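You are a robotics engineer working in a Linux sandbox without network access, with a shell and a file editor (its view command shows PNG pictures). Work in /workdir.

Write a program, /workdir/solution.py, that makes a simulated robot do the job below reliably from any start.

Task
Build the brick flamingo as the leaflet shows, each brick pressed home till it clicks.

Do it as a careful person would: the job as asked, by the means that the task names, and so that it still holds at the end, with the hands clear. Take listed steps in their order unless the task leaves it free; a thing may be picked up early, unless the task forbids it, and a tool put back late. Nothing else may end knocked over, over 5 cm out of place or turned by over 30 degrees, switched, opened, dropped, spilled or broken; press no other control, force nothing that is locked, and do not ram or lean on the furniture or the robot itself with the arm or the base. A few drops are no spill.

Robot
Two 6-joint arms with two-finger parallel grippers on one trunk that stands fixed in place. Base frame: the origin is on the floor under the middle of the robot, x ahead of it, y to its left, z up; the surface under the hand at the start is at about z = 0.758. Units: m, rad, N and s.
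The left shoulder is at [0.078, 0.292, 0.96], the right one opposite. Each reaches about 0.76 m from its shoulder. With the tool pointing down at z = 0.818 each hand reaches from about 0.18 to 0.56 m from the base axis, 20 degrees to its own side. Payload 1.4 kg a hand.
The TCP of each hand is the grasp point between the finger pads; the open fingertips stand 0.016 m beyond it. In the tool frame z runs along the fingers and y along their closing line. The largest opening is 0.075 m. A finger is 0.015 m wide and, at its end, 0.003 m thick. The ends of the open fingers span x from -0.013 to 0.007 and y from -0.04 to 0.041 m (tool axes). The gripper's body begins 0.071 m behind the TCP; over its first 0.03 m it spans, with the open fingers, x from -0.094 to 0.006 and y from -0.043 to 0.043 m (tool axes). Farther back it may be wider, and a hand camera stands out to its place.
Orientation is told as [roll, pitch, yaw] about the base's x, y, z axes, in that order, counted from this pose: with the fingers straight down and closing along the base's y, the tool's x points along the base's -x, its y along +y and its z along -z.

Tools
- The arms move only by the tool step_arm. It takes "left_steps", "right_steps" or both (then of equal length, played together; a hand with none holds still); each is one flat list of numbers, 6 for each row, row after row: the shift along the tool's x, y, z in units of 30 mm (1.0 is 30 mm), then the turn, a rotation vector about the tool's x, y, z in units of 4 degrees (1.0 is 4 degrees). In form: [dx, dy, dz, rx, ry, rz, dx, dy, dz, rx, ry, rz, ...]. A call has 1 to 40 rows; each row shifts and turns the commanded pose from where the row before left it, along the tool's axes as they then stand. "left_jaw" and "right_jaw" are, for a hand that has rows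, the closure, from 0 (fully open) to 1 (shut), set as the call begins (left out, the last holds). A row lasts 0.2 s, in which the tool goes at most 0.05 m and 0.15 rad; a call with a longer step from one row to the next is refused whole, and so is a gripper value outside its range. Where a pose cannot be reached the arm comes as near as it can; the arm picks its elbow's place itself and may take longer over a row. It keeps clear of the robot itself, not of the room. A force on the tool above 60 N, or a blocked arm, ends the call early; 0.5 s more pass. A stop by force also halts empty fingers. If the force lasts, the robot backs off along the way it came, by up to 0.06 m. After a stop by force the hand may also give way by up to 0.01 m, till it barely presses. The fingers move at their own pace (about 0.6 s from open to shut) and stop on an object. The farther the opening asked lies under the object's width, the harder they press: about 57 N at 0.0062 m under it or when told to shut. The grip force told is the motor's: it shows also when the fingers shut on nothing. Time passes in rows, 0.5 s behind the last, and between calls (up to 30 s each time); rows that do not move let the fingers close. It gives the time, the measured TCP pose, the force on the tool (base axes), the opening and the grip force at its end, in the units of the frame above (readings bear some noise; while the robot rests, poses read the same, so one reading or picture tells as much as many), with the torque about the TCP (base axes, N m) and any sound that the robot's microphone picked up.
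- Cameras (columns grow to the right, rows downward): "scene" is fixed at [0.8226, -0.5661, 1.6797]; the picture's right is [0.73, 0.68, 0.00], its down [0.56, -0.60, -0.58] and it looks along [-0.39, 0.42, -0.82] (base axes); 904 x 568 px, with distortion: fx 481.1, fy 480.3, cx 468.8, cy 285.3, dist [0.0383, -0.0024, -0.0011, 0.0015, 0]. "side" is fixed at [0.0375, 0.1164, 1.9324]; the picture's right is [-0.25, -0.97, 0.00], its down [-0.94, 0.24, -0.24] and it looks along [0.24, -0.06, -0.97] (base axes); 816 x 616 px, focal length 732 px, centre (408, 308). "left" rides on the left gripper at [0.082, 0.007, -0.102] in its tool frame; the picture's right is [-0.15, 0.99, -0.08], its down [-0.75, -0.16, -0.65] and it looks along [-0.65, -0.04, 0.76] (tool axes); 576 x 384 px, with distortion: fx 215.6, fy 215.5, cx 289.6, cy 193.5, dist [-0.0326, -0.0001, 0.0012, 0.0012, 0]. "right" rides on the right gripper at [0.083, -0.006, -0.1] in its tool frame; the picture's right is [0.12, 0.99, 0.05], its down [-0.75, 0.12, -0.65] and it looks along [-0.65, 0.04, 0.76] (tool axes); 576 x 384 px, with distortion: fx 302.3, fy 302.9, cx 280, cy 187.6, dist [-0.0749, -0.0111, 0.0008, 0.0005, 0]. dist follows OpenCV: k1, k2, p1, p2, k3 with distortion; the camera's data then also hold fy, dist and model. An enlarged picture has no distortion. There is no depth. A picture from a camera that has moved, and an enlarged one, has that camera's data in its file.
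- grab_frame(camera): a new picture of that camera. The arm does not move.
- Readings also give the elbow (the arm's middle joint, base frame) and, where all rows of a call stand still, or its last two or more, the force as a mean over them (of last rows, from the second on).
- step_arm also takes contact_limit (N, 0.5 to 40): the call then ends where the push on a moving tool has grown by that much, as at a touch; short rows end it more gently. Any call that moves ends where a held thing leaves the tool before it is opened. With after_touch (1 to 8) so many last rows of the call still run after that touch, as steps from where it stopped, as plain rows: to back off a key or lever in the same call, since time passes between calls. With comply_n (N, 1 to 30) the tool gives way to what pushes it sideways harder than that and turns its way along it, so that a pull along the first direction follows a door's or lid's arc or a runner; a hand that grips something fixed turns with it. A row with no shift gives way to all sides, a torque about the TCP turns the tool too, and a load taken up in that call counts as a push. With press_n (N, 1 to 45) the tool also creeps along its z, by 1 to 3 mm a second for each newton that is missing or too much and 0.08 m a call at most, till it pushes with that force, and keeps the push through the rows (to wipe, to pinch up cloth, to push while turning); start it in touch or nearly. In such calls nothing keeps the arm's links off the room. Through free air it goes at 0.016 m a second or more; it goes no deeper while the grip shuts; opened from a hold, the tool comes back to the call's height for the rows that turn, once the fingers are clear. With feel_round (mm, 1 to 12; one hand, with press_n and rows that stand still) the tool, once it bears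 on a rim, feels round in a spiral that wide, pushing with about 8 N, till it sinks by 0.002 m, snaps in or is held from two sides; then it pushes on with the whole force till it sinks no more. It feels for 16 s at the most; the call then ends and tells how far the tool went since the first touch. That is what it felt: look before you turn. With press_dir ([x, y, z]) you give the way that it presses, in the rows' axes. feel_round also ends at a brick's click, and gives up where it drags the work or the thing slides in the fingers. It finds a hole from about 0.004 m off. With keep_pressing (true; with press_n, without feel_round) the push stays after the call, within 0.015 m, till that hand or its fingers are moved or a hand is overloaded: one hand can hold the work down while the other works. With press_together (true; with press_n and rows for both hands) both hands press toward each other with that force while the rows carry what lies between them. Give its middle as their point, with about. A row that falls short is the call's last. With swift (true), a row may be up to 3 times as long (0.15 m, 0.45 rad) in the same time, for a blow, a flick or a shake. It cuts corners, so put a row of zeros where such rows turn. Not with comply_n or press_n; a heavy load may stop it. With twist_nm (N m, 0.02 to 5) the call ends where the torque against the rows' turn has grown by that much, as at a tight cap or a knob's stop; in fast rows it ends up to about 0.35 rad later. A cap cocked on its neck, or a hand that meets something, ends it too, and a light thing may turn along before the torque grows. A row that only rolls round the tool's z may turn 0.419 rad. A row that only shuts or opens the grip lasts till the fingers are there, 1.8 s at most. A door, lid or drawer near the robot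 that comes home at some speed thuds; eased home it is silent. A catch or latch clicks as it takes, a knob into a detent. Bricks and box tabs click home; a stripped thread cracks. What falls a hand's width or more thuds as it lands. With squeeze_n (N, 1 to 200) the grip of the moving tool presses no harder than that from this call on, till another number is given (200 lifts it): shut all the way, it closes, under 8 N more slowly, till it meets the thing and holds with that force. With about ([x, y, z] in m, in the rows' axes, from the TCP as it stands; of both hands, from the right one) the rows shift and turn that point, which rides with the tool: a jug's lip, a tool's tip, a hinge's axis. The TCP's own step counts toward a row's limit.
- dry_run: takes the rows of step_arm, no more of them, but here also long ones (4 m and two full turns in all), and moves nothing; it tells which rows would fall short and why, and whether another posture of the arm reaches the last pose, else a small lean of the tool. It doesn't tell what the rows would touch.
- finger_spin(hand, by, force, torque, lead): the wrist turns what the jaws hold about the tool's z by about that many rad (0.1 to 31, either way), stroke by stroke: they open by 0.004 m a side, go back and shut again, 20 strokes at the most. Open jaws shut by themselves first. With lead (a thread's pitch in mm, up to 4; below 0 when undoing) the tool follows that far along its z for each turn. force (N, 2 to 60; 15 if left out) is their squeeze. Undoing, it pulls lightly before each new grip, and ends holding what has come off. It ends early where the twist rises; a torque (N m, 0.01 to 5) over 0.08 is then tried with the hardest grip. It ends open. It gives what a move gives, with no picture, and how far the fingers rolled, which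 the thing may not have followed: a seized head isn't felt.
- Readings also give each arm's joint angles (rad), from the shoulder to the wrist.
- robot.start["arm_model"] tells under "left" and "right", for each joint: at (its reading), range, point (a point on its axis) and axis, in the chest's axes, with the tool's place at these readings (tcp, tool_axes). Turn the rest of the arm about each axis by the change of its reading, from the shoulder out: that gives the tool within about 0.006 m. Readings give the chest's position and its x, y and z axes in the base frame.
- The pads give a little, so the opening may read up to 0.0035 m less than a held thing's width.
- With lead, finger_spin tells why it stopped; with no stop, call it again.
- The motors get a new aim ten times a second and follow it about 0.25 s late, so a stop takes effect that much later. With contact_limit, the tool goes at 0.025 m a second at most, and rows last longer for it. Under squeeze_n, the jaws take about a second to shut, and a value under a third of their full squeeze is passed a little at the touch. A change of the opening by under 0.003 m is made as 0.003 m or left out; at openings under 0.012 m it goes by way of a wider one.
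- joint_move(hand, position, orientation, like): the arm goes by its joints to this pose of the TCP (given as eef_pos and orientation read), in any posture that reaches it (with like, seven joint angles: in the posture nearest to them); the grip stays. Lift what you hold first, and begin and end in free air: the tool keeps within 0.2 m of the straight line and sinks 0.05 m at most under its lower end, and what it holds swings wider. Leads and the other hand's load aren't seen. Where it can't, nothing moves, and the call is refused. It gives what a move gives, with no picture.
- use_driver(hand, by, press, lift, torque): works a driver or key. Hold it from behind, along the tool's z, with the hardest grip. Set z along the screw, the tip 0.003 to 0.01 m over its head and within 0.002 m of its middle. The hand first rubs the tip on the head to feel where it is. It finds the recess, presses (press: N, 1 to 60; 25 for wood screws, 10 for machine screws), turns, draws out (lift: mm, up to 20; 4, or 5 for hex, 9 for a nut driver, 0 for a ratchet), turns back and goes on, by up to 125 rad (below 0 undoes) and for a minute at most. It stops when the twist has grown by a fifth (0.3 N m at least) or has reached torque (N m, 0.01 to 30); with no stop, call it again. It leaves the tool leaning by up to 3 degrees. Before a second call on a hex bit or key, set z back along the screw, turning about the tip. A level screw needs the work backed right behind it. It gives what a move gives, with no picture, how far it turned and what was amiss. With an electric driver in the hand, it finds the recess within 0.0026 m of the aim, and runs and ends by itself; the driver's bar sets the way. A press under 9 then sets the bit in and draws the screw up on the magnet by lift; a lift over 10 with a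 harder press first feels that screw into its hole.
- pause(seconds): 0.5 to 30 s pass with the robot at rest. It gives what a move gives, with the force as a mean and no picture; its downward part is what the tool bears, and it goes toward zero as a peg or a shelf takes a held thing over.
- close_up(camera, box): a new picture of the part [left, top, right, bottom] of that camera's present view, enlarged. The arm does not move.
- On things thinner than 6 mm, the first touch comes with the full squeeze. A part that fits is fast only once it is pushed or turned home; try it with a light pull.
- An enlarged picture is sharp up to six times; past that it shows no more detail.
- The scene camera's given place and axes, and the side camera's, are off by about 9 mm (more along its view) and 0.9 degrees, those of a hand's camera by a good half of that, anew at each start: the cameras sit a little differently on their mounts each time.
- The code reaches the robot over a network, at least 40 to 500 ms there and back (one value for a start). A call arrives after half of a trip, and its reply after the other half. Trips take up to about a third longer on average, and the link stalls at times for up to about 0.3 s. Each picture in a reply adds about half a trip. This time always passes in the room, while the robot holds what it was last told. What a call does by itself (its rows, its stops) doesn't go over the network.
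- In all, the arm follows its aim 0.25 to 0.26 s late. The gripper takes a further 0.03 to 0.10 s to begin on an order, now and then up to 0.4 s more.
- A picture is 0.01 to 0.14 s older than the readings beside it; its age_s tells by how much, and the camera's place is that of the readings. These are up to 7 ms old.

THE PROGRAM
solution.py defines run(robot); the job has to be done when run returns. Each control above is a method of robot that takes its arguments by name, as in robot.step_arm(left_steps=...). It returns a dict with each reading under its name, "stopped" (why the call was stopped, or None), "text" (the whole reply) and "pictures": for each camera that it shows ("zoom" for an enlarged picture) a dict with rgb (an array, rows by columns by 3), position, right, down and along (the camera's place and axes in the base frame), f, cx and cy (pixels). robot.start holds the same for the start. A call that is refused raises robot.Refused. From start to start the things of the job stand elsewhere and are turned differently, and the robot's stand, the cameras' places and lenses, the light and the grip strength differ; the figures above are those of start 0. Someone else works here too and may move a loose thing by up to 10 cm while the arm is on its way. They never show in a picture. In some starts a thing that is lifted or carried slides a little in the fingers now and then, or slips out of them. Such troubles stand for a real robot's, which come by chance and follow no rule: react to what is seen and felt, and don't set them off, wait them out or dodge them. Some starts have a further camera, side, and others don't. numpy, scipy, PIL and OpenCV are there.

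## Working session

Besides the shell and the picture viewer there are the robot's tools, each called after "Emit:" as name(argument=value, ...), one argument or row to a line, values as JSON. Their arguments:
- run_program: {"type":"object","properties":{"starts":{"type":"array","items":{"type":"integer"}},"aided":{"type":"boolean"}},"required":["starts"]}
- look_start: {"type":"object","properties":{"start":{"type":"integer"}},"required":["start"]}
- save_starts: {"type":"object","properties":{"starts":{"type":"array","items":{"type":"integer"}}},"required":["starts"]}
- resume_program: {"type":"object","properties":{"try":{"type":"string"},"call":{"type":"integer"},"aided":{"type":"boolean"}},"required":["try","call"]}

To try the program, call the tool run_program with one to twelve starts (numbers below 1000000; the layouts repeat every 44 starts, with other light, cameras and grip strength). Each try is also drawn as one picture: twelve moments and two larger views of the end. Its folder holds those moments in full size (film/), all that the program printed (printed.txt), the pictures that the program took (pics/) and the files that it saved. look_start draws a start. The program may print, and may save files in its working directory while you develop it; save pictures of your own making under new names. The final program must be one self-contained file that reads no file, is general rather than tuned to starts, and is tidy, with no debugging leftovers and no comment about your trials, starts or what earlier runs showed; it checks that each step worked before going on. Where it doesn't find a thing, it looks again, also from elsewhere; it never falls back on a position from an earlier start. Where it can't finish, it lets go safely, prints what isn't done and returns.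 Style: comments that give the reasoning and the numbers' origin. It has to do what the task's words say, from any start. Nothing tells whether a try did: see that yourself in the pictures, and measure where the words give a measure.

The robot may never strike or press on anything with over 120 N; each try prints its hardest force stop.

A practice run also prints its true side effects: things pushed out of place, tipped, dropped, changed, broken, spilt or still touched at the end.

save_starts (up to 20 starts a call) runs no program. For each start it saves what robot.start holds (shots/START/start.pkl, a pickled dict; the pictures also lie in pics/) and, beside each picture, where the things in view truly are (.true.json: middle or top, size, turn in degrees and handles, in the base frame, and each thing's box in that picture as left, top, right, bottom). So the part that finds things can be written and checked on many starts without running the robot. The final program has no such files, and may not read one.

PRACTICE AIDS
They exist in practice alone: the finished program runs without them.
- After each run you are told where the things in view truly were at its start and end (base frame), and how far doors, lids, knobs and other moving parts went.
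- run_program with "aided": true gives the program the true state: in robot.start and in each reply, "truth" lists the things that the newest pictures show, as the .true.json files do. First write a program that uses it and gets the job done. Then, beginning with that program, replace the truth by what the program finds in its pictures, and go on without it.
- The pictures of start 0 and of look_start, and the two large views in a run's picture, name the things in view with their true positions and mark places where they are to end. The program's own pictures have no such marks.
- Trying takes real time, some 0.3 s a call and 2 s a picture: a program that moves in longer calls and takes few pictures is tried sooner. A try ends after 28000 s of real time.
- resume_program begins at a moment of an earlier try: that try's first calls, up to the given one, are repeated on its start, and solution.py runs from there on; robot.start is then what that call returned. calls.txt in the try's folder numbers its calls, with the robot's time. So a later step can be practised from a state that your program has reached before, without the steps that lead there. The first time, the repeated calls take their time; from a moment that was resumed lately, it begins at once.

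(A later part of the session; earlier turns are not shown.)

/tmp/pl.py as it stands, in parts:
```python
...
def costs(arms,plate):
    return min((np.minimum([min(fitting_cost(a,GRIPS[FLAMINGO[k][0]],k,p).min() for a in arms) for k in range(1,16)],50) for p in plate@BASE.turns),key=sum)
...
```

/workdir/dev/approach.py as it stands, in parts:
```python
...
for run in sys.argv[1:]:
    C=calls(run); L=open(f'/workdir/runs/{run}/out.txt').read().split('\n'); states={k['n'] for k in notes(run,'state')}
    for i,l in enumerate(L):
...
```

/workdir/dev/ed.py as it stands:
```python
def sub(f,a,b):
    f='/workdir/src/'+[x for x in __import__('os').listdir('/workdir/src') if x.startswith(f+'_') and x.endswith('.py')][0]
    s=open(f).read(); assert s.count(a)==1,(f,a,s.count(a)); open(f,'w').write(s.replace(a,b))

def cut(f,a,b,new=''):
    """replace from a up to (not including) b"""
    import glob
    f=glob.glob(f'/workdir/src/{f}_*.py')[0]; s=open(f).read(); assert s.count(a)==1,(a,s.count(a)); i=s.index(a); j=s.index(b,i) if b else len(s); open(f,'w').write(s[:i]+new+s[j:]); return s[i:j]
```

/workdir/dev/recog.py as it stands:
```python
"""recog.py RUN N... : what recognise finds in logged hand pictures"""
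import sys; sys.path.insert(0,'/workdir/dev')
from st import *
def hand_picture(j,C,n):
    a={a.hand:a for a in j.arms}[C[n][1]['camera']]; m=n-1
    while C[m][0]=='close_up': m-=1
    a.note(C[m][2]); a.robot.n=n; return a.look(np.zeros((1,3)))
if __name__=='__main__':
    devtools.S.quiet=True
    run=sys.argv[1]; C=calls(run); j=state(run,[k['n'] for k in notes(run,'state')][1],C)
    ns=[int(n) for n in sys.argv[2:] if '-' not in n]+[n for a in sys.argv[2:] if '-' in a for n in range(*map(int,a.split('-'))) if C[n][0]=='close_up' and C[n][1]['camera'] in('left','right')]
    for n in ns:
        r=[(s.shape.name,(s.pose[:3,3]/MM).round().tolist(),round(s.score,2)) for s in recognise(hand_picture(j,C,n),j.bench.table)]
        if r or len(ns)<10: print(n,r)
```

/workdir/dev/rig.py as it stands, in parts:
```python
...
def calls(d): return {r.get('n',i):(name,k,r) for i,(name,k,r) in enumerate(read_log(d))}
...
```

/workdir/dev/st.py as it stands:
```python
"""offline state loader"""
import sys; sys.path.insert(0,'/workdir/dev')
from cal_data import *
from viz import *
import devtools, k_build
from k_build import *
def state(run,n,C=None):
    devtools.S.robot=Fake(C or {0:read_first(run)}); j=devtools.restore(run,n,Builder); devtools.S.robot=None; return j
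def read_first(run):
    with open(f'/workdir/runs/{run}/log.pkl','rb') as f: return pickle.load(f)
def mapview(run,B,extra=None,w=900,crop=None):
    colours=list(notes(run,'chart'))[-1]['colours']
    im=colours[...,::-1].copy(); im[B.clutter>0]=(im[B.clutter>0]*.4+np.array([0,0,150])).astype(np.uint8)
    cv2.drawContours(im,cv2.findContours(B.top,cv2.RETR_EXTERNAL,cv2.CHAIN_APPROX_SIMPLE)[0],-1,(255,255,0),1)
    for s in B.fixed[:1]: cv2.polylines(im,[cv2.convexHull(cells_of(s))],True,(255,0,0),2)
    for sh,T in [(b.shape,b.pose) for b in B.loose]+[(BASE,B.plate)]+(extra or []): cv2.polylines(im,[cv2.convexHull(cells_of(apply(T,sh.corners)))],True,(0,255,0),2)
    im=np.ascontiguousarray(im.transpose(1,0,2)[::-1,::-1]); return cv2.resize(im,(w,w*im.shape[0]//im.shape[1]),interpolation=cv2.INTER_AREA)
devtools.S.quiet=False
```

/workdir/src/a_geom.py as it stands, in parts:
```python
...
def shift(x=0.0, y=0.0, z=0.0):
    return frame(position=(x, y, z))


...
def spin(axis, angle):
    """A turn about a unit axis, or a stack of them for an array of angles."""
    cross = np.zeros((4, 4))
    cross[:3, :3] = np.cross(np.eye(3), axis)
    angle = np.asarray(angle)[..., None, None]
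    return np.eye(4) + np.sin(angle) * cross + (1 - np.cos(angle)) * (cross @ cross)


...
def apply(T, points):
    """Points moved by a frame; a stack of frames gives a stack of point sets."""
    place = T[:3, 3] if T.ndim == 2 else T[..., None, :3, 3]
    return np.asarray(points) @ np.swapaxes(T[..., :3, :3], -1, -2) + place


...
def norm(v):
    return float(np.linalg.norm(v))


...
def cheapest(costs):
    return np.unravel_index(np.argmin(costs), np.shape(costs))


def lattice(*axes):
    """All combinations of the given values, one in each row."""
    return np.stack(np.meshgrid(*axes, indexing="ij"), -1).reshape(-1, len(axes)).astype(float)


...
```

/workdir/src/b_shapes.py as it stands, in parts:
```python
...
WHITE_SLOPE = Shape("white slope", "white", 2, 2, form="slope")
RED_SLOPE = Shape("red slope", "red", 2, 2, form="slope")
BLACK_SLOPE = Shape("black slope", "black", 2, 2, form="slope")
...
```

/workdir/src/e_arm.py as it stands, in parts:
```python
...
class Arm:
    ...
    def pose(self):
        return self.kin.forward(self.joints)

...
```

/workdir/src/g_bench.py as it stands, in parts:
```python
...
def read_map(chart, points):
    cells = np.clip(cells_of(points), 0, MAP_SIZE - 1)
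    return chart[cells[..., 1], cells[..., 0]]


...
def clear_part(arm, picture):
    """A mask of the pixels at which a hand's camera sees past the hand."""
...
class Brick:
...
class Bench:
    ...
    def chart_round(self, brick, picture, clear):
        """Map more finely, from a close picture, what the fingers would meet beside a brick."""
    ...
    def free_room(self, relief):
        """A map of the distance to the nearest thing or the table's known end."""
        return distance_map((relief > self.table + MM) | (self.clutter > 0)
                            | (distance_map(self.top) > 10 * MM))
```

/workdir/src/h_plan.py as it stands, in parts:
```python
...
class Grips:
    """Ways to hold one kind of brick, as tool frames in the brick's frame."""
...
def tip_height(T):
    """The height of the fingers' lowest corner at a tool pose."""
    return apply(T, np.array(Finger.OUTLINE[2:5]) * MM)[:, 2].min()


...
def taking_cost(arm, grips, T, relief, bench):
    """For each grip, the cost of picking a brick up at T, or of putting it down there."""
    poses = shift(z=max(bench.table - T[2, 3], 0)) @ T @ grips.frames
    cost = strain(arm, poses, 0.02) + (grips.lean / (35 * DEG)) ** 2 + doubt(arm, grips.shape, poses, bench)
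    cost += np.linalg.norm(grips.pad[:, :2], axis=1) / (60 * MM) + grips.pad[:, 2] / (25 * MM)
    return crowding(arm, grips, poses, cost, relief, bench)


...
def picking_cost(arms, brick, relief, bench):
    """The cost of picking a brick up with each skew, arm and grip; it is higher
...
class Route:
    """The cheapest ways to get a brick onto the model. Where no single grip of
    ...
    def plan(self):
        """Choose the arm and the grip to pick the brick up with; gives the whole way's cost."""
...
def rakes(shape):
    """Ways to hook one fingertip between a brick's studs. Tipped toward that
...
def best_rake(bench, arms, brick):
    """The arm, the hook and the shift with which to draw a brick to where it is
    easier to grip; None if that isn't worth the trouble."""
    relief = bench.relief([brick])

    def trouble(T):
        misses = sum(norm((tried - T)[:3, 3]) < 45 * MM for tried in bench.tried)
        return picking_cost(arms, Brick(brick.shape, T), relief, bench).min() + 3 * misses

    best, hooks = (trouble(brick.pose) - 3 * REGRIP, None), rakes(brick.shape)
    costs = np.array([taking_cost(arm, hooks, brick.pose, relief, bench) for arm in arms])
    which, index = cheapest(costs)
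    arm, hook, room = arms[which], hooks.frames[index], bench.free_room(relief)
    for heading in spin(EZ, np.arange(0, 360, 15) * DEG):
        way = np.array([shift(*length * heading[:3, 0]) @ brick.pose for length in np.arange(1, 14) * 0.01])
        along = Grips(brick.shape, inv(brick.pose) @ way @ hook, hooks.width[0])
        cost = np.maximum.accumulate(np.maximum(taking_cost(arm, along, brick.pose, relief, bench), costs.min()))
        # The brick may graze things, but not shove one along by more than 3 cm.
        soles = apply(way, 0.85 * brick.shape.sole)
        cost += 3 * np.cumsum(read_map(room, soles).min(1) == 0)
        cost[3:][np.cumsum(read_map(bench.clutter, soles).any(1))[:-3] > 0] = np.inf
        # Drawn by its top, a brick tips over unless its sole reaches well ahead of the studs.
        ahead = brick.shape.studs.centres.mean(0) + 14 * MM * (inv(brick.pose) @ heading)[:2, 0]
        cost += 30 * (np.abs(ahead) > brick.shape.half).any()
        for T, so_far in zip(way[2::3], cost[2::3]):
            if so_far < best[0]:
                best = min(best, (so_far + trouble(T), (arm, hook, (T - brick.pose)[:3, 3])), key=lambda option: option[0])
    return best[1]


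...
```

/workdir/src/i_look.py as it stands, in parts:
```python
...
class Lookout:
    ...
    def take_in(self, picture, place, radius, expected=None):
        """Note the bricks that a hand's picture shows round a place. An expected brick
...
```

```bash
cd /workdir && python3 - <<'E'
import sys; sys.path.insert(0,'/workdir/dev')
from recog import *
devtools.S.quiet=True
run,n0,n,name='042_start153',1015,1017,'pink 2x2 plate'
C=calls(run); j=state(run,n0,C); B=bench=j.bench; b=brick=[b for b in B.loose if b.shape.name==name][0]; arm=j.arms[1]
pic=hand_picture(j,C,n); j.take_in(pic,b.pose[:3,3],b.shape.reach+.065,b); B.chart_round(b,pic,clear_part(arm,pic))
r=Route(B,j.arms,b); r.plan(); B.tried+=[b.pose@r.grip]*3
relief=B.relief([b]); hooks=rakes(b.shape); costs=np.array([taking_cost(a,hooks,b.pose,relief,B) for a in j.arms]); w,i=cheapest(costs); hook=hooks.frames[i]; room=B.free_room(relief)
print(costs.min(),w,i)
def trouble(T): return picking_cost(j.arms, Brick(brick.shape, T), relief, bench).min() + 3*sum(norm((tried - T)[:3, 3]) < 45 * MM for tried in bench.tried)
print(trouble(b.pose))
for h in (45,60,75,90,225,240,255,270):
    heading=spin(EZ,h*DEG); way=np.array([shift(*l*heading[:3,0])@b.pose for l in np.arange(1,14)*.01]); soles=apply(way,.85*b.shape.sole)
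    print(h,read_map(B.clutter,soles).sum(1),(read_map(room,soles).min(1)==0)*1,np.round([trouble(T) for T in way[2::3]],1))
print(len(b.shape.sole))
E
```

```text
1.7258311910114066 1 408
17.32699627571185
45 [0 3 1 0 2 1 2 2 2 2 2 4 4] [0 1 1 1 1 1 1 1 1 1 1 1 1] [22.8  inf  inf  inf]
60 [2 1 3 2 4 3 1 2 2 2 4 5 4] [1 1 1 1 1 1 1 1 1 1 1 1 1] [22.9  inf  inf  inf]
75 [1 2 4 5 6 6 5 3 4 4 5 5 4] [1 1 1 1 1 1 1 1 1 1 1 1 1] [22.9  inf  inf  inf]
90 [1 4 5 7 8 7 6 7 7 7 6 3 0] [1 1 1 1 1 1 1 1 1 1 1 1 0] [22.1 32.9 29.2 28.5]
225 [1 3 3 3 3 3 3 2 1 0 0 0 0] [1 1 1 1 1 1 1 1 1 0 0 0 0] [12.3  6.   0.5  0.5]
240 [1 2 3 3 3 3 4 5 6 6 6 5 3] [1 1 1 1 1 1 1 1 1 1 1 1 1] [16.6  0.6  6.   7.3]
255 [1 1 1 2 2 3 3 3 3 3 3 3 3] [1 1 1 1 1 1 1 1 1 1 1 1 1] [10.9  6.1  7.4  5.7]
270 [0 0 1 1 2 2 1 0 0 0 0 1 1] [0 0 1 1 1 1 1 0 0 1 1 1 1] [10.4  5.1  0.5  0.7]
9
```

```bash
cd /workdir && python3 - <<'E'
import sys; sys.path.insert(0,'/workdir/dev')
from ed import *
sub('h','''        soles = apply(way, 0.85 * brick.shape.sole)''','''        soles = apply(way, lattice(*[np.linspace(-half, half, 5) for half in brick.shape.half - 7 * MM], [0]))''')
from recog import *
import time
devtools.S.quiet=True
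for run,n0,n,name in (('042_start153',1015,1017,'pink 2x2 plate'),('042_start149',443,445,'red slope')):
    C=calls(run); j=state(run,n0,C); B=j.bench; b=[b for b in B.loose if b.shape.name==name][0]; arm=j.arms[1]
    pic=hand_picture(j,C,n); j.take_in(pic,b.pose[:3,3],b.shape.reach+.065,b); B.chart_round(b,pic,clear_part(arm,pic))
    for k in range(3):
        r=Route(B,j.arms,b); t=time.time(); c=r.plan(); g=Grips(b.shape,[r.grip]); rk=best_rake(B,j.arms,b)
        print(run,k,round(c,1),r.arm.hand,'lean',g.lean/DEG,'skew',g.skew/DEG,'tip',tip_height(r.square)/MM,'axis',(b.pose@r.grip)[:2,1],'rake',rk and rk[2]/MM,round(time.time()-t,1))
        B.tried+=[b.pose@r.grip]*3
import re,glob,os
for d in sorted(glob.glob('runs/03[1-9]*')+glob.glob('runs/04*')):
    run=os.path.basename(d)
    if not os.path.exists(d+'/out.txt'): continue
    for l in open(d+'/out.txt'):
        m=re.match(r'#(\d+) rake (\w+) (.*?) \[(.*?)\] \[(.*?)\]',l)
        if m:
            try: j=state(run,int(m.group(1)))
            except Exception as e: print(run,'no state'); continue
            b=min(j.bench.loose,key=lambda b:norm(b.pose[:3,3]-np.array(m.group(4).split(),float)*MM)); rk=best_rake(j.bench,j.arms,b)
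            print(run,m.group(1),m.group(3),m.group(4),'was',m.group(5),'now',rk and rk[2]/MM, round(Route(j.bench,j.arms,b).plan(),1))
E
rm -rf bak/src_043; cp -r src bak/src_043
```

```text
042_start153 0 8.7 right lean [10.] skew [0.] tip 1.4999999999999978 axis [ 0.93 -0.36] rake None 0.1
042_start153 1 15.1 right lean [45.] skew [0.] tip 1.5000000000000013 axis [0.36 0.93] rake [  0. -90.   0.] 0.4
042_start153 2 20.8 right lean [30.] skew [0.] tip 1.4999999999999978 axis [-0.93  0.36] rake [  0. -90.   0.] 0.3
042_start149 0 3.7 right lean [0.] skew [0.] tip 12.0 axis [-0.24  0.97] rake None 0.1
042_start149 1 17.7 left lean [20.] skew [0.] tip 12.0 axis [ 0.24 -0.97] rake [51.96 30.    0.  ] 1.2
042_start149 2 21.6 left lean [45.] skew [28.02] tip 11.999999999999996 axis [0.24 0.97] rake [51.96 30.    0.  ] 1.3
031_start104 460 red slope 657 -299 761 was -54 45 0.00 now [-57.96 -15.53   0.  ] 17.4
031_start105 474 red slope 461 -102 772 was -70 0.00 0.00 now [51.96 30.    0.  ] 14.9
031_start47 316 white slope 616 504 765 was -66 -24 0.00 now [  0. -90.   0.] 23.9
031_start92 456 orange round brick 735 476 757 was -40 0.00 0.00 now [-15.    25.98   0.  ] inf
036_start109 507 red slope 213 -382 760 was 38 14 0.00 now [21.21 21.21  0.  ] 25.1
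036_start109 no state
036_start112 367 white slope 788 185 761 was -100 84 0.00 now [-103.92   60.      0.  ] inf
041_start145 no state
042_start151 641 black slope 701 326 755 was -31 26 0.00 now [-51.96  30.     0.  ] inf
042_start153 1063 pink 2x2 plate 500 -357 766 was -38 14 0.00 now [-30.   0.   0.] 8.7
042_start153 1083 pink 2x2 plate 516 -359 759 was -122 44 0.00 now [  0. -90.   0.] 21.7
042_start153 no state
042_start156 356 white slope 789 189 760 was -77 64 0.00 now [-84.85  84.85   0.  ] inf
```

Emit:
run_program(
  starts=[149,150,153,155,157,158,159,160,161,162,163,164],
)

```text
start 149: the program ran to its end; ended at 1099 s after 645 calls; force stops 0; side effects: none; picture: runs/043_start149/film.png
truly, at the start (base frame, m): light blue base plate middle [0.385, 0.043, 0.775], turned -63.0 degrees; light green two-by-two building plate middle [0.336, 0.287, 0.78], turned -105.0 degrees; orange round brick middle [0.188, 0.321, 0.781], turned 97.0 degrees; orange round brick middle [0.237, 0.173, 0.781], turned 2.0 degrees; orange round brick middle [0.296, -0.023, 0.781], turned 152.0 degrees; orange round brick middle [0.331, -0.117, 0.781], turned 75.0 degrees; pink two-by-six brick middle [0.581, 0.436, 0.781], turned -94.0 degrees; pink two-by-four brick middle [0.55, -0.068, 0.781], turned -12.0 degrees; white two-by-two sloped brick middle [0.271, 0.069, 0.781], turned 126.0 degrees; pink round brick middle [0.276, 0.52, 0.781], turned -178.0 degrees; red two-by-two sloped brick middle [0.459, -0.105, 0.781], turned 14.0 degrees; pink round brick middle [0.368, -0.399, 0.781], turned 100.0 degrees; pink two-by-three brick middle [0.524, 0.045, 0.781], turned 118.0 degrees; white one-by-two brick middle [0.343, 0.54,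 0.781], turned 96.0 degrees; black two-by-two sloped brick middle [0.329, 0.22, 0.786], turned -123.0 degrees; pink two-by-two building plate middle [0.614, -0.43, 0.775], turned -107.0 degrees
truly, at the end (base frame, m): light blue base plate middle [0.381, 0.047, 0.775], turned -63.0 degrees; light green two-by-two building plate middle [0.439, 0.004, 0.781], turned -63.0 degrees; orange round brick middle [0.367, 0.075, 0.807], turned 117.0 degrees; orange round brick middle [0.389, 0.033, 0.807], turned 117.0 degrees; orange round brick middle [0.389, 0.033, 0.788], turned 27.0 degrees; orange round brick middle [0.367, 0.075, 0.788], turned -63.0 degrees; pink two-by-six brick middle [0.381, 0.047, 0.826], turned 117.0 degrees; pink two-by-four brick middle [0.374, 0.061, 0.845], turned 117.0 degrees; white two-by-two sloped brick middle [0.396, 0.018, 0.845], turned -63.0 degrees; pink round brick middle [0.367, 0.076, 0.884], turned 27.0 degrees; red two-by-two sloped brick middle [0.382, 0.047, 0.865], turned -63.0 degrees; pink round brick middle [0.367, 0.076, 0.864], turned 27.0 degrees; pink two-by-three brick middle [0.364, 0.083, 0.903], turned 117.0 degrees; white one-by-two brick middle [0.371, 0.069, 0.922], turned 27.0 degrees; black two-by-two sloped brick middle [0.36, 0.09, 0.922], turned 117.0 degrees; pink two-by-two building plate middle [0.367, 0.076, 0.935], turned -63.0 degrees

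start 150: the program ran to its end; ended at 1494 s after 854 calls; force stops 0; side effects: none; picture: runs/043_start150/film.png
truly, at the start (base frame, m): light blue base plate middle [0.512, 0.015, 0.763], turned -81.0 degrees; light green two-by-two building plate middle [0.433, 0.295, 0.768], turned -179.0 degrees; orange round brick middle [0.524, 0.162, 0.769], turned -148.0 degrees; orange round brick middle [0.383, 0.014, 0.769], turned 86.0 degrees; orange round brick middle [0.396, -0.053, 0.769], turned -17.0 degrees; orange round brick middle [0.646, -0.275, 0.774], turned 128.0 degrees; pink two-by-six brick middle [0.404, 0.374, 0.774], turned 35.0 degrees; pink two-by-four brick middle [0.478, -0.493, 0.769], turned -97.0 degrees; white two-by-two sloped brick middle [0.592, 0.411, 0.769], turned -50.0 degrees; pink round brick middle [0.295, 0.255, 0.769], turned -113.0 degrees; red two-by-two sloped brick middle [0.631, -0.042, 0.769], turned -146.0 degrees; pink round brick middle [0.591, -0.309, 0.774], turned -47.0 degrees; pink two-by-three brick middle [0.417, -0.299, 0.769], turned 146.0 degrees; white one-by-two brick middle [0.439, 0.135, 0.769], turned 31.0 degrees; black two-by-two sloped brick middle [0.353, 0.475, 0.769], turned 86.0 degrees; pink two-by-two building plate middle [0.401, -0.13, 0.763], turned 116.0 degrees
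truly, at the end (base frame, m): light blue base plate middle [0.46, 0.08, 0.763], turned -82.0 degrees; light green two-by-two building plate middle [0.5, 0.021, 0.769], turned -172.0 degrees; orange round brick middle [0.462, 0.065, 0.795], turned -172.0 degrees; orange round brick middle [0.462, 0.065, 0.775], turned -82.0 degrees; orange round brick middle [0.455, 0.112, 0.775], turned 8.0 degrees; orange round brick middle [0.455, 0.112, 0.795], turned 98.0 degrees; pink two-by-six brick middle [0.46, 0.08, 0.814], turned -82.0 degrees; pink two-by-four brick middle [0.458, 0.096, 0.833], turned 98.0 degrees; white two-by-two sloped brick middle [0.464, 0.049, 0.833], turned -82.0 degrees; pink round brick middle [0.456, 0.112, 0.852], turned -82.0 degrees; red two-by-two sloped brick middle [0.46, 0.08, 0.852], turned -82.0 degrees; pink round brick middle [0.456, 0.112, 0.872], turned 8.0 degrees; pink two-by-three brick middle [0.455, 0.12, 0.891], turned -82.0 degrees; white one-by-two brick middle [0.457, 0.104, 0.91], turned 8.0 degrees; black two-by-two sloped brick middle [0.454, 0.128, 0.91], turned 98.0 degrees; pink two-by-two building plate middle [0.456, 0.112, 0.923], turned -173.0 degrees

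start 153: the program ran to its end; ended at 1476 s after 825 calls; force stops 0; side effects: none; picture: runs/043_start153/film.png
truly, at the start (base frame, m): light blue base plate middle [0.45, -0.126, 0.765], turned -104.0 degrees; light green two-by-two building plate middle [0.499, 0.193, 0.77], turned -153.0 degrees; orange round brick middle [0.473, 0.036, 0.772], turned 12.0 degrees; orange round brick middle [0.584, 0.112, 0.777], turned 92.0 degrees; orange round brick middle [0.332, -0.518, 0.772], turned -17.0 degrees; orange round brick middle [0.47, 0.113, 0.777], turned 176.0 degrees; pink two-by-six brick middle [0.589, 0.243, 0.777], turned -121.0 degrees; pink two-by-four brick middle [0.439, -0.298, 0.777], turned -54.0 degrees; white two-by-two sloped brick middle [0.327, -0.321, 0.777], turned -180.0 degrees; pink round brick middle [0.541, 0.369, 0.772], turned 150.0 degrees; red two-by-two sloped brick middle [0.213, -0.376, 0.772], turned 86.0 degrees; pink round brick middle [0.34, -0.12, 0.772], turned 167.0 degrees; pink two-by-three brick middle [0.404, -0.352, 0.777], turned 94.0 degrees; white one-by-two brick middle [0.376, 0.0, 0.772], turned 4.0 degrees; black two-by-two sloped brick middle [0.262, -0.118, 0.772], turned 117.0 degrees; pink two-by-two building plate middle [0.513, -0.355, 0.765], turned -21.0 degrees
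truly, at the end (base frame, m): light blue base plate middle [0.475, -0.128, 0.765], turned -104.0 degrees; light green two-by-two building plate middle [0.459, -0.058, 0.772], turned 166.0 degrees; orange round brick middle [0.478, -0.112, 0.778], turned 166.0 degrees; orange round brick middle [0.467, -0.159, 0.797], turned 76.0 degrees; orange round brick middle [0.467, -0.159, 0.778], turned 166.0 degrees; orange round brick middle [0.478, -0.112, 0.797], turned -104.0 degrees; pink two-by-six brick middle [0.475, -0.128, 0.817], turned -104.0 degrees; pink two-by-four brick middle [0.471, -0.143, 0.836], turned 76.0 degrees; white two-by-two sloped brick middle [0.482, -0.097, 0.836], turned 76.0 degrees; pink round brick middle [0.467, -0.159, 0.874], turned 76.0 degrees; red two-by-two sloped brick middle [0.475, -0.128, 0.855], turned 76.0 degrees; pink round brick middle [0.467, -0.159, 0.855], turned 166.0 degrees; pink two-by-three brick middle [0.465, -0.167, 0.894], turned -104.0 degrees; white one-by-two brick middle [0.469, -0.151, 0.913], turned -14.0 degrees; black two-by-two sloped brick middle [0.463, -0.174, 0.913], turned -104.0 degrees; pink two-by-two building plate middle [0.467, -0.159, 0.926], turned -14.0 degrees

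start 155: the program ran to its end; ended at 2115 s after 1437 calls; force stops 0; side effects: none; picture: runs/043_start155/film.png
truly, at the start (base frame, m): light blue base plate middle [0.473, 0.114, 0.763], turned -97.0 degrees; light green two-by-two building plate middle [0.437, 0.411, 0.768], turned -93.0 degrees; orange round brick middle [0.309, 0.281, 0.77], turned -114.0 degrees; orange round brick middle [0.465, 0.353, 0.775], turned 173.0 degrees; orange round brick middle [0.524, -0.268, 0.775], turned -77.0 degrees; orange round brick middle [0.307, -0.157, 0.77], turned -111.0 degrees; pink two-by-six brick middle [0.625, 0.414, 0.772], turned -105.0 degrees; pink two-by-four brick middle [0.639, -0.231, 0.77], turned 70.0 degrees; white two-by-two sloped brick middle [0.334, 0.11, 0.77], turned 160.0 degrees; pink round brick middle [0.569, 0.244, 0.77], turned -45.0 degrees; red two-by-two sloped brick middle [0.384, -0.271, 0.775], turned -90.0 degrees; pink round brick middle [0.512, -0.027, 0.77], turned 78.0 degrees; pink two-by-three brick middle [0.411, -0.013, 0.77], turned -25.0 degrees; white one-by-two brick middle [0.582, 0.105, 0.77], turned 67.0 degrees; black two-by-two sloped brick middle [0.567, 0.014, 0.77], turned 2.0 degrees; pink two-by-two building plate middle [0.512, -0.395, 0.763], turned 20.0 degrees
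truly, at the end (base frame, m): light blue base plate middle [0.47, 0.118, 0.763], turned -97.0 degrees; light green two-by-two building plate middle [0.493, 0.05, 0.77], turned 83.0 degrees; orange round brick middle [0.468, 0.102, 0.776], turned -97.0 degrees; orange round brick middle [0.465, 0.353, 0.775], turned 173.0 degrees; orange round brick middle [0.468, 0.102, 0.795], turned -7.0 degrees; orange round brick middle [0.474, 0.15, 0.776], turned -97.0 degrees; pink two-by-six brick middle [0.625, 0.414, 0.772], turned -105.0 degrees; pink two-by-four brick middle [0.639, -0.231, 0.77], turned 70.0 degrees; white two-by-two sloped brick middle [0.334, 0.11, 0.77], turned 160.0 degrees; pink round brick middle [0.569, 0.244, 0.77], turned -45.0 degrees; red two-by-two sloped brick middle [0.384, -0.271, 0.775], turned -90.0 degrees; pink round brick middle [0.512, -0.027, 0.77], turned 78.0 degrees; pink two-by-three brick middle [0.411, -0.013, 0.77], turned -25.0 degrees; white one-by-two brick middle [0.582, 0.105, 0.77], turned 67.0 degrees; black two-by-two sloped brick middle [0.567, 0.014, 0.77], turned 2.0 degrees; pink two-by-two building plate middle [0.512, -0.395, 0.763], turned 20.0 degrees
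Not finished, as no orange round brick was found. Still to go on: orange round brick, pink 2x6 brick, white slope, pink 2x4 brick, pink round brick, red slope, pink round brick, pink 2x3 brick, white 1x2 brick, black slope, pink 2x2 plate.

start 157: the program ran to its end; ended at 1504 s after 823 calls; force stops 0; side effects: none; picture: runs/043_start157/film.png
truly, at the start (base frame, m): light blue base plate middle [0.402, -0.026, 0.76], turned -100.0 degrees; light green two-by-two building plate middle [0.44, 0.188, 0.765], turned -119.0 degrees; orange round brick middle [0.267, 0.062, 0.767], turned 67.0 degrees; orange round brick middle [0.548, 0.23, 0.772], turned 163.0 degrees; orange round brick middle [0.272, -0.018, 0.767], turned -13.0 degrees; orange round brick middle [0.257, -0.099, 0.767], turned -169.0 degrees; pink two-by-six brick middle [0.44, 0.467, 0.767], turned 40.0 degrees; pink two-by-four brick middle [0.429, -0.359, 0.772], turned 120.0 degrees; white two-by-two sloped brick middle [0.333, 0.067, 0.767], turned 92.0 degrees; pink round brick middle [0.374, 0.259, 0.772], turned 140.0 degrees; red two-by-two sloped brick middle [0.503, -0.364, 0.769], turned 106.0 degrees; pink round brick middle [0.203, -0.296, 0.767], turned -41.0 degrees; pink two-by-three brick middle [0.385, -0.414, 0.772], turned -94.0 degrees; white one-by-two brick middle [0.345, -0.16, 0.767], turned -173.0 degrees; black two-by-two sloped brick middle [0.499, -0.122, 0.767], turned -111.0 degrees; pink two-by-two building plate middle [0.217, -0.519, 0.76], turned 62.0 degrees
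truly, at the end (base frame, m): light blue base plate middle [0.413, -0.019, 0.76], turned -100.0 degrees; light green two-by-two building plate middle [0.393, 0.049, 0.767], turned 80.0 degrees; orange round brick middle [0.408, -0.051, 0.773], turned 80.0 degrees; orange round brick middle [0.408, -0.051, 0.792], turned 170.0 degrees; orange round brick middle [0.416, -0.004, 0.773], turned 80.0 degrees; orange round brick middle [0.416, -0.004, 0.792], turned 80.0 degrees; pink two-by-six brick middle [0.414, -0.019, 0.811], turned -100.0 degrees; pink two-by-four brick middle [0.411, -0.035, 0.831], turned -100.0 degrees; white two-by-two sloped brick middle [0.419, 0.012, 0.831], turned 80.0 degrees; pink round brick middle [0.409, -0.051, 0.85], turned -10.0 degrees; red two-by-two sloped brick middle [0.414, -0.019, 0.85], turned 80.0 degrees; pink round brick middle [0.409, -0.051, 0.869], turned -100.0 degrees; pink two-by-three brick middle [0.407, -0.059, 0.888], turned 80.0 degrees; white one-by-two brick middle [0.41, -0.043, 0.907], turned -10.0 degrees; black two-by-two sloped brick middle [0.406, -0.067, 0.908], turned -100.0 degrees; pink two-by-two building plate middle [0.409, -0.051, 0.92], turned 170.0 degrees

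start 158: the program ran to its end; ended at 1446 s after 743 calls; force stops 0; side effects: none; picture: runs/043_start158/film.png
truly, at the start (base frame, m): light blue base plate middle [0.401, 0.078, 0.773], turned -96.0 degrees; light green two-by-two building plate middle [0.331, -0.205, 0.778], turned -26.0 degrees; orange round brick middle [0.43, 0.213, 0.784], turned 69.0 degrees; orange round brick middle [0.255, 0.144, 0.779], turned -145.0 degrees; orange round brick middle [0.303, -0.065, 0.779], turned -160.0 degrees; orange round brick middle [0.226, -0.324, 0.779], turned -106.0 degrees; pink two-by-six brick middle [0.502, 0.073, 0.779], turned -92.0 degrees; pink two-by-four brick middle [0.236, -0.233, 0.779], turned -128.0 degrees; white two-by-two sloped brick middle [0.303, 0.069, 0.779], turned -171.0 degrees; pink round brick middle [0.283, 0.467, 0.779], turned -49.0 degrees; red two-by-two sloped brick middle [0.384, -0.076, 0.779], turned 141.0 degrees; pink round brick middle [0.247, -0.09, 0.779], turned 166.0 degrees; pink two-by-three brick middle [0.495, -0.064, 0.779], turned -86.0 degrees; white one-by-two brick middle [0.255, 0.001, 0.779], turned -105.0 degrees; black two-by-two sloped brick middle [0.493, 0.364, 0.784], turned 141.0 degrees; pink two-by-two building plate middle [0.401, 0.302, 0.778], turned -106.0 degrees
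truly, at the end (base frame, m): light blue base plate middle [0.402, 0.081, 0.773], turned -96.0 degrees; light green two-by-two building plate middle [0.427, 0.014, 0.779], turned -6.0 degrees; orange round brick middle [0.401, 0.065, 0.786], turned 84.0 degrees; orange round brick middle [0.406, 0.113, 0.786], turned 174.0 degrees; orange round brick middle [0.401, 0.065, 0.805], turned 84.0 degrees; orange round brick middle [0.406, 0.113, 0.805], turned 174.0 degrees; pink two-by-six brick middle [0.402, 0.081, 0.824], turned -96.0 degrees; pink two-by-four brick middle [0.404, 0.097, 0.843], turned 84.0 degrees; white two-by-two sloped brick middle [0.399, 0.05, 0.843], turned -96.0 degrees; pink round brick middle [0.406, 0.113, 0.882], turned -97.0 degrees; red two-by-two sloped brick middle [0.402, 0.081, 0.862], turned -96.0 degrees; pink round brick middle [0.406, 0.113, 0.862], turned 84.0 degrees; pink two-by-three brick middle [0.407, 0.121, 0.901], turned -97.0 degrees; white one-by-two brick middle [0.405, 0.105, 0.92], turned 173.0 degrees; black two-by-two sloped brick middle [0.408, 0.129, 0.92], turned 83.0 degrees; pink two-by-two building plate middle [0.406, 0.113, 0.933], turned -97.0 degrees

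start 159: the program ran to its end; ended at 1428 s after 1076 calls; force stops 0; side effects: none; picture: runs/043_start159/film.png
truly, at the start (base frame, m): light blue base plate middle [0.381, 0.082, 0.774], turned -83.0 degrees; light green two-by-two building plate middle [0.32, -0.176, 0.779], turned 66.0 degrees; orange round brick middle [0.259, 0.138, 0.78], turned -76.0 degrees; orange round brick middle [0.509, 0.104, 0.78], turned 161.0 degrees; orange round brick middle [0.553, -0.288, 0.783], turned 24.0 degrees; orange round brick middle [0.478, -0.076, 0.78], turned 2.0 degrees; pink two-by-six brick middle [0.344, 0.335, 0.785], turned -124.0 degrees; pink two-by-four brick middle [0.46, -0.522, 0.78], turned 2.0 degrees; white two-by-two sloped brick middle [0.25, 0.297, 0.78], turned 93.0 degrees; pink round brick middle [0.429, 0.523, 0.78], turned 46.0 degrees; red two-by-two sloped brick middle [0.427, -0.207, 0.785], turned -145.0 degrees; pink round brick middle [0.243, -0.098, 0.78], turned 86.0 degrees; pink two-by-three brick middle [0.354, -0.076, 0.78], turned -93.0 degrees; white one-by-two brick middle [0.363, 0.484, 0.78], turned -133.0 degrees; black two-by-two sloped brick middle [0.265, 0.019, 0.78], turned -63.0 degrees; pink two-by-two building plate middle [0.389, 0.31, 0.779], turned -30.0 degrees
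truly, at the end (base frame, m): light blue base plate middle [0.382, 0.081, 0.774], turned -83.0 degrees; light green two-by-two building plate middle [0.421, 0.021, 0.781], turned -173.0 degrees; orange round brick middle [0.378, 0.113, 0.787], turned 7.0 degrees; orange round brick middle [0.384, 0.065, 0.787], turned -173.0 degrees; orange round brick middle [0.378, 0.113, 0.806], turned -83.0 degrees; orange round brick middle [0.384, 0.065, 0.806], turned -173.0 degrees; pink two-by-six brick middle [0.344, 0.335, 0.785], turned -124.0 degrees; pink two-by-four brick middle [0.46, -0.522, 0.78], turned 2.0 degrees; white two-by-two sloped brick middle [0.25, 0.297, 0.78], turned 93.0 degrees; pink round brick middle [0.429, 0.523, 0.78], turned 46.0 degrees; red two-by-two sloped brick middle [0.427, -0.207, 0.785], turned -145.0 degrees; pink round brick middle [0.243, -0.098, 0.78], turned 86.0 degrees; pink two-by-three brick middle [0.354, -0.076, 0.78], turned -93.0 degrees; white one-by-two brick middle [0.363, 0.484, 0.78], turned -133.0 degrees; black two-by-two sloped brick middle [0.265, 0.019, 0.78], turned -63.0 degrees; pink two-by-two building plate middle [0.389, 0.31, 0.779], turned -30.0 degrees
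Not finished, as no pink 2x6 brick was found. Still to go on: pink 2x6 brick, white slope, pink 2x4 brick, pink round brick, red slope, pink round brick, pink 2x3 brick, white 1x2 brick, black slope, pink 2x2 plate.

start 160: the program ran to its end; ended at 1474 s after 789 calls; force stops 0; side effects: none; picture: runs/043_start160/film.png
truly, at the start (base frame, m): light blue base plate middle [0.496, -0.047, 0.758], turned -91.0 degrees; light green two-by-two building plate middle [0.536, 0.253, 0.763], turned -81.0 degrees; orange round brick middle [0.372, 0.211, 0.764], turned -77.0 degrees; orange round brick middle [0.455, 0.469, 0.764], turned 106.0 degrees; orange round brick middle [0.451, -0.411, 0.769], turned -63.0 degrees; orange round brick middle [0.346, -0.188, 0.764], turned -97.0 degrees; pink two-by-six brick middle [0.59, 0.104, 0.764], turned -10.0 degrees; pink two-by-four brick middle [0.567, -0.352, 0.769], turned -130.0 degrees; white two-by-two sloped brick middle [0.378, 0.011, 0.764], turned 113.0 degrees; pink round brick middle [0.366, 0.276, 0.764], turned 167.0 degrees; red two-by-two sloped brick middle [0.338, -0.276, 0.764], turned -28.0 degrees; pink round brick middle [0.599, -0.079, 0.764], turned -99.0 degrees; pink two-by-three brick middle [0.589, -0.271, 0.769], turned 59.0 degrees; white one-by-two brick middle [0.598, 0.229, 0.769], turned -76.0 degrees; black two-by-two sloped brick middle [0.373, 0.067, 0.764], turned -168.0 degrees; pink two-by-two building plate middle [0.496, -0.582, 0.758], turned 91.0 degrees
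truly, at the end (base frame, m): light blue base plate middle [0.459, -0.035, 0.758], turned -97.0 degrees; light green two-by-two building plate middle [0.436, 0.032, 0.764], turned -97.0 degrees; orange round brick middle [0.461, -0.019, 0.79], turned 83.0 degrees; orange round brick middle [0.455, -0.067, 0.79], turned 173.0 degrees; orange round brick middle [0.455, -0.067, 0.771], turned 83.0 degrees; orange round brick middle [0.461, -0.019, 0.771], turned 83.0 degrees; pink two-by-six brick middle [0.459, -0.035, 0.809], turned -97.0 degrees; pink two-by-four brick middle [0.457, -0.051, 0.828], turned -97.0 degrees; white two-by-two sloped brick middle [0.463, -0.004, 0.828], turned 83.0 degrees; pink round brick middle [0.455, -0.067, 0.847], turned 173.0 degrees; red two-by-two sloped brick middle [0.459, -0.035, 0.847], turned 83.0 degrees; pink round brick middle [0.455, -0.067, 0.867], turned -7.0 degrees; pink two-by-three brick middle [0.454, -0.075, 0.886], turned 82.0 degrees; white one-by-two brick middle [0.457, -0.059, 0.905], turned -7.0 degrees; black two-by-two sloped brick middle [0.453, -0.083, 0.905], turned -98.0 degrees; pink two-by-two building plate middle [0.456, -0.067, 0.918], turned 172.0 degrees

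start 161: the program ran to its end; ended at 1074 s after 708 calls; force stops 0; side effects: none; picture: runs/043_start161/film.png
truly, at the start (base frame, m): light blue base plate middle [0.402, 0.175, 0.768], turned -96.0 degrees; light green two-by-two building plate middle [0.359, 0.444, 0.773], turned -155.0 degrees; orange round brick middle [0.629, 0.479, 0.774], turned -56.0 degrees; orange round brick middle [0.383, 0.35, 0.779], turned -33.0 degrees; orange round brick middle [0.312, 0.04, 0.774], turned -158.0 degrees; orange round brick middle [0.455, -0.339, 0.774], turned -109.0 degrees; pink two-by-six brick middle [0.451, 0.414, 0.779], turned -89.0 degrees; pink two-by-four brick middle [0.261, 0.008, 0.774], turned 89.0 degrees; white two-by-two sloped brick middle [0.218, 0.378, 0.774], turned -17.0 degrees; pink round brick middle [0.323, 0.389, 0.779], turned 79.0 degrees; red two-by-two sloped brick middle [0.503, -0.125, 0.779], turned 92.0 degrees; pink round brick middle [0.515, 0.123, 0.774], turned 109.0 degrees; pink two-by-three brick middle [0.341, -0.069, 0.779], turned -94.0 degrees; white one-by-two brick middle [0.491, 0.284, 0.774], turned -106.0 degrees; black two-by-two sloped brick middle [0.274, 0.183, 0.774], turned 36.0 degrees; pink two-by-two building plate middle [0.481, 0.044, 0.768], turned -11.0 degrees
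truly, at the end (base frame, m): light blue base plate middle [0.4, 0.174, 0.768], turned -96.0 degrees; light green two-by-two building plate middle [0.424, 0.107, 0.774], turned 173.0 degrees; orange round brick middle [0.403, 0.205, 0.8], turned 174.0 degrees; orange round brick middle [0.403, 0.205, 0.781], turned 84.0 degrees; orange round brick middle [0.398, 0.158, 0.781], turned 84.0 degrees; orange round brick middle [0.398, 0.158, 0.8], turned 174.0 degrees; pink two-by-six brick middle [0.4, 0.174, 0.819], turned 84.0 degrees; pink two-by-four brick middle [0.402, 0.19, 0.838], turned 84.0 degrees; white two-by-two sloped brick middle [0.396, 0.142, 0.838], turned -97.0 degrees; pink round brick middle [0.403, 0.205, 0.877], turned 84.0 degrees; red two-by-two sloped brick middle [0.4, 0.174, 0.857], turned -96.0 degrees; pink round brick middle [0.403, 0.205, 0.858], turned -96.0 degrees; pink two-by-three brick middle [0.404, 0.213, 0.896], turned 84.0 degrees; white one-by-two brick middle [0.403, 0.198, 0.915], turned 173.0 degrees; black two-by-two sloped brick middle [0.405, 0.221, 0.915], turned 84.0 degrees; pink two-by-two building plate middle [0.404, 0.205, 0.928], turned -6.0 degrees

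start 162: the program ran to its end; ended at 1086 s after 622 calls; force stops 0; side effects: none; picture: runs/043_start162/film.png
truly, at the start (base frame, m): light blue base plate middle [0.441, 0.001, 0.768], turned -109.0 degrees; light green two-by-two building plate middle [0.435, 0.286, 0.773], turned -102.0 degrees; orange round brick middle [0.547, -0.025, 0.774], turned 153.0 degrees; orange round brick middle [0.3, 0.259, 0.774], turned 117.0 degrees; orange round brick middle [0.494, -0.121, 0.774], turned 20.0 degrees; orange round brick middle [0.269, -0.291, 0.774], turned -153.0 degrees; pink two-by-six brick middle [0.429, 0.134, 0.774], turned -5.0 degrees; pink two-by-four brick middle [0.72, -0.304, 0.774], turned 71.0 degrees; white two-by-two sloped brick middle [0.298, -0.015, 0.774], turned 99.0 degrees; pink round brick middle [0.616, 0.302, 0.774], turned 9.0 degrees; red two-by-two sloped brick middle [0.58, -0.265, 0.777], turned 108.0 degrees; pink round brick middle [0.397, -0.355, 0.779], turned -126.0 degrees; pink two-by-three brick middle [0.331, -0.099, 0.774], turned -38.0 degrees; white one-by-two brick middle [0.371, 0.052, 0.774], turned 140.0 degrees; black two-by-two sloped brick middle [0.391, 0.353, 0.779], turned -177.0 degrees; pink two-by-two building plate middle [0.555, -0.105, 0.768], turned 116.0 degrees
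truly, at the end (base frame, m): light blue base plate middle [0.441, 0.003, 0.768], turned -109.0 degrees; light green two-by-two building plate middle [0.432, 0.074, 0.774], turned 70.0 degrees; orange round brick middle [0.446, 0.018, 0.781], turned 161.0 degrees; orange round brick middle [0.446, 0.018, 0.8], turned 161.0 degrees; orange round brick middle [0.431, -0.028, 0.781], turned -109.0 degrees; orange round brick middle [0.431, -0.028, 0.8], turned 161.0 degrees; pink two-by-six brick middle [0.441, 0.003, 0.819], turned 71.0 degrees; pink two-by-four brick middle [0.436, -0.012, 0.838], turned -109.0 degrees; white two-by-two sloped brick middle [0.452, 0.033, 0.838], turned 71.0 degrees; pink round brick middle [0.431, -0.028, 0.858], turned -19.0 degrees; red two-by-two sloped brick middle [0.441, 0.003, 0.858], turned 71.0 degrees; pink round brick middle [0.431, -0.028, 0.877], turned -19.0 degrees; pink two-by-three brick middle [0.428, -0.035, 0.896], turned 71.0 degrees; white one-by-two brick middle [0.433, -0.02, 0.915], turned 160.0 degrees; black two-by-two sloped brick middle [0.426, -0.043, 0.915], turned -110.0 degrees; pink two-by-two building plate middle [0.431, -0.028, 0.928], turned 161.0 degrees

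start 163: the program ran to its end; ended at 1174 s after 756 calls; force stops 0; side effects: none; picture: runs/043_start163/film.png
truly, at the start (base frame, m): light blue base plate middle [0.415, 0.169, 0.756], turned -76.0 degrees; light green two-by-two building plate middle [0.39, 0.456, 0.761], turned 134.0 degrees; orange round brick middle [0.224, 0.625, 0.762], turned 56.0 degrees; orange round brick middle [0.374, 0.54, 0.767], turned 51.0 degrees; orange round brick middle [0.49, -0.295, 0.762], turned 162.0 degrees; orange round brick middle [0.443, 0.053, 0.762], turned 115.0 degrees; pink two-by-six brick middle [0.487, 0.316, 0.762], turned -175.0 degrees; pink two-by-four brick middle [0.553, 0.068, 0.762], turned 136.0 degrees; white two-by-two sloped brick middle [0.365, 0.279, 0.762], turned -19.0 degrees; pink round brick middle [0.532, 0.522, 0.762], turned 76.0 degrees; red two-by-two sloped brick middle [0.614, -0.042, 0.765], turned -72.0 degrees; pink round brick middle [0.502, -0.207, 0.767], turned 13.0 degrees; pink two-by-three brick middle [0.338, 0.071, 0.762], turned 16.0 degrees; white one-by-two brick middle [0.291, 0.618, 0.762], turned -111.0 degrees; black two-by-two sloped brick middle [0.274, 0.184, 0.762], turned -86.0 degrees; pink two-by-two building plate middle [0.575, -0.203, 0.761], turned -80.0 degrees
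truly, at the end (base frame, m): light blue base plate middle [0.414, 0.165, 0.756], turned -77.0 degrees; light green two-by-two building plate middle [0.46, 0.11, 0.762], turned 103.0 degrees; orange round brick middle [0.418, 0.15, 0.788], turned -77.0 degrees; orange round brick middle [0.407, 0.197, 0.769], turned -167.0 degrees; orange round brick middle [0.407, 0.197, 0.788], turned 103.0 degrees; orange round brick middle [0.418, 0.15, 0.769], turned -77.0 degrees; pink two-by-six brick middle [0.414, 0.165, 0.807], turned 103.0 degrees; pink two-by-four brick middle [0.41, 0.181, 0.826], turned 103.0 degrees; white two-by-two sloped brick middle [0.421, 0.134, 0.826], turned -77.0 degrees; pink round brick middle [0.407, 0.197, 0.845], turned 13.0 degrees; red two-by-two sloped brick middle [0.414, 0.165, 0.845], turned -77.0 degrees; pink round brick middle [0.407, 0.197, 0.865], turned 13.0 degrees; pink two-by-three brick middle [0.405, 0.204, 0.884], turned 103.0 degrees; white one-by-two brick middle [0.409, 0.189, 0.903], turned -167.0 degrees; black two-by-two sloped brick middle [0.404, 0.212, 0.903], turned 103.0 degrees; pink two-by-two building plate middle [0.407, 0.197, 0.916], turned -77.0 degrees

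start 164: the program ran to its end; ended at 1592 s after 864 calls; force stops 1, the hardest at 60 N; side effects: none; picture: runs/043_start164/film.png
truly, at the start (base frame, m): light blue base plate middle [0.54, 0.061, 0.769], turned -99.0 degrees; light green two-by-two building plate middle [0.434, 0.312, 0.774], turned 97.0 degrees; orange round brick middle [0.369, 0.048, 0.776], turned -57.0 degrees; orange round brick middle [0.267, 0.466, 0.776], turned 73.0 degrees; orange round brick middle [0.521, -0.262, 0.781], turned 120.0 degrees; orange round brick middle [0.722, -0.194, 0.776], turned 164.0 degrees; pink two-by-six brick middle [0.421, 0.399, 0.781], turned -27.0 degrees; pink two-by-four brick middle [0.586, -0.122, 0.781], turned -14.0 degrees; white two-by-two sloped brick middle [0.307, 0.216, 0.776], turned -180.0 degrees; pink round brick middle [0.418, 0.123, 0.776], turned -3.0 degrees; red two-by-two sloped brick middle [0.472, -0.066, 0.776], turned -9.0 degrees; pink round brick middle [0.599, -0.184, 0.781], turned 119.0 degrees; pink two-by-three brick middle [0.527, -0.173, 0.781], turned 96.0 degrees; white one-by-two brick middle [0.509, 0.375, 0.781], turned -61.0 degrees; black two-by-two sloped brick middle [0.444, -0.016, 0.776], turned 97.0 degrees; pink two-by-two building plate middle [0.415, -0.239, 0.769], turned -4.0 degrees
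truly, at the end (base frame, m): light blue base plate middle [0.501, 0.118, 0.769], turned -100.0 degrees; light green two-by-two building plate middle [0.521, 0.049, 0.776], turned 80.0 degrees; orange round brick middle [0.498, 0.102, 0.782], turned -10.0 degrees; orange round brick middle [0.506, 0.149, 0.782], turned -10.0 degrees; orange round brick middle [0.498, 0.102, 0.801], turned 170.0 degrees; orange round brick middle [0.506, 0.149, 0.801], turned -100.0 degrees; pink two-by-six brick middle [0.501, 0.118, 0.821], turned -100.0 degrees; pink two-by-four brick middle [0.504, 0.133, 0.84], turned -100.0 degrees; white two-by-two sloped brick middle [0.495, 0.086, 0.84], turned -100.0 degrees; pink round brick middle [0.506, 0.149, 0.859], turned 170.0 degrees; red two-by-two sloped brick middle [0.501, 0.118, 0.859], turned -100.0 degrees; pink round brick middle [0.506, 0.149, 0.878], turned -10.0 degrees; pink two-by-three brick middle [0.508, 0.157, 0.898], turned -100.0 degrees; white one-by-two brick middle [0.505, 0.141, 0.917], turned -11.0 degrees; black two-by-two sloped brick middle [0.509, 0.165, 0.917], turned 80.0 degrees; pink two-by-two building plate middle [0.507, 0.149, 0.93], turned 170.0 degrees
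```

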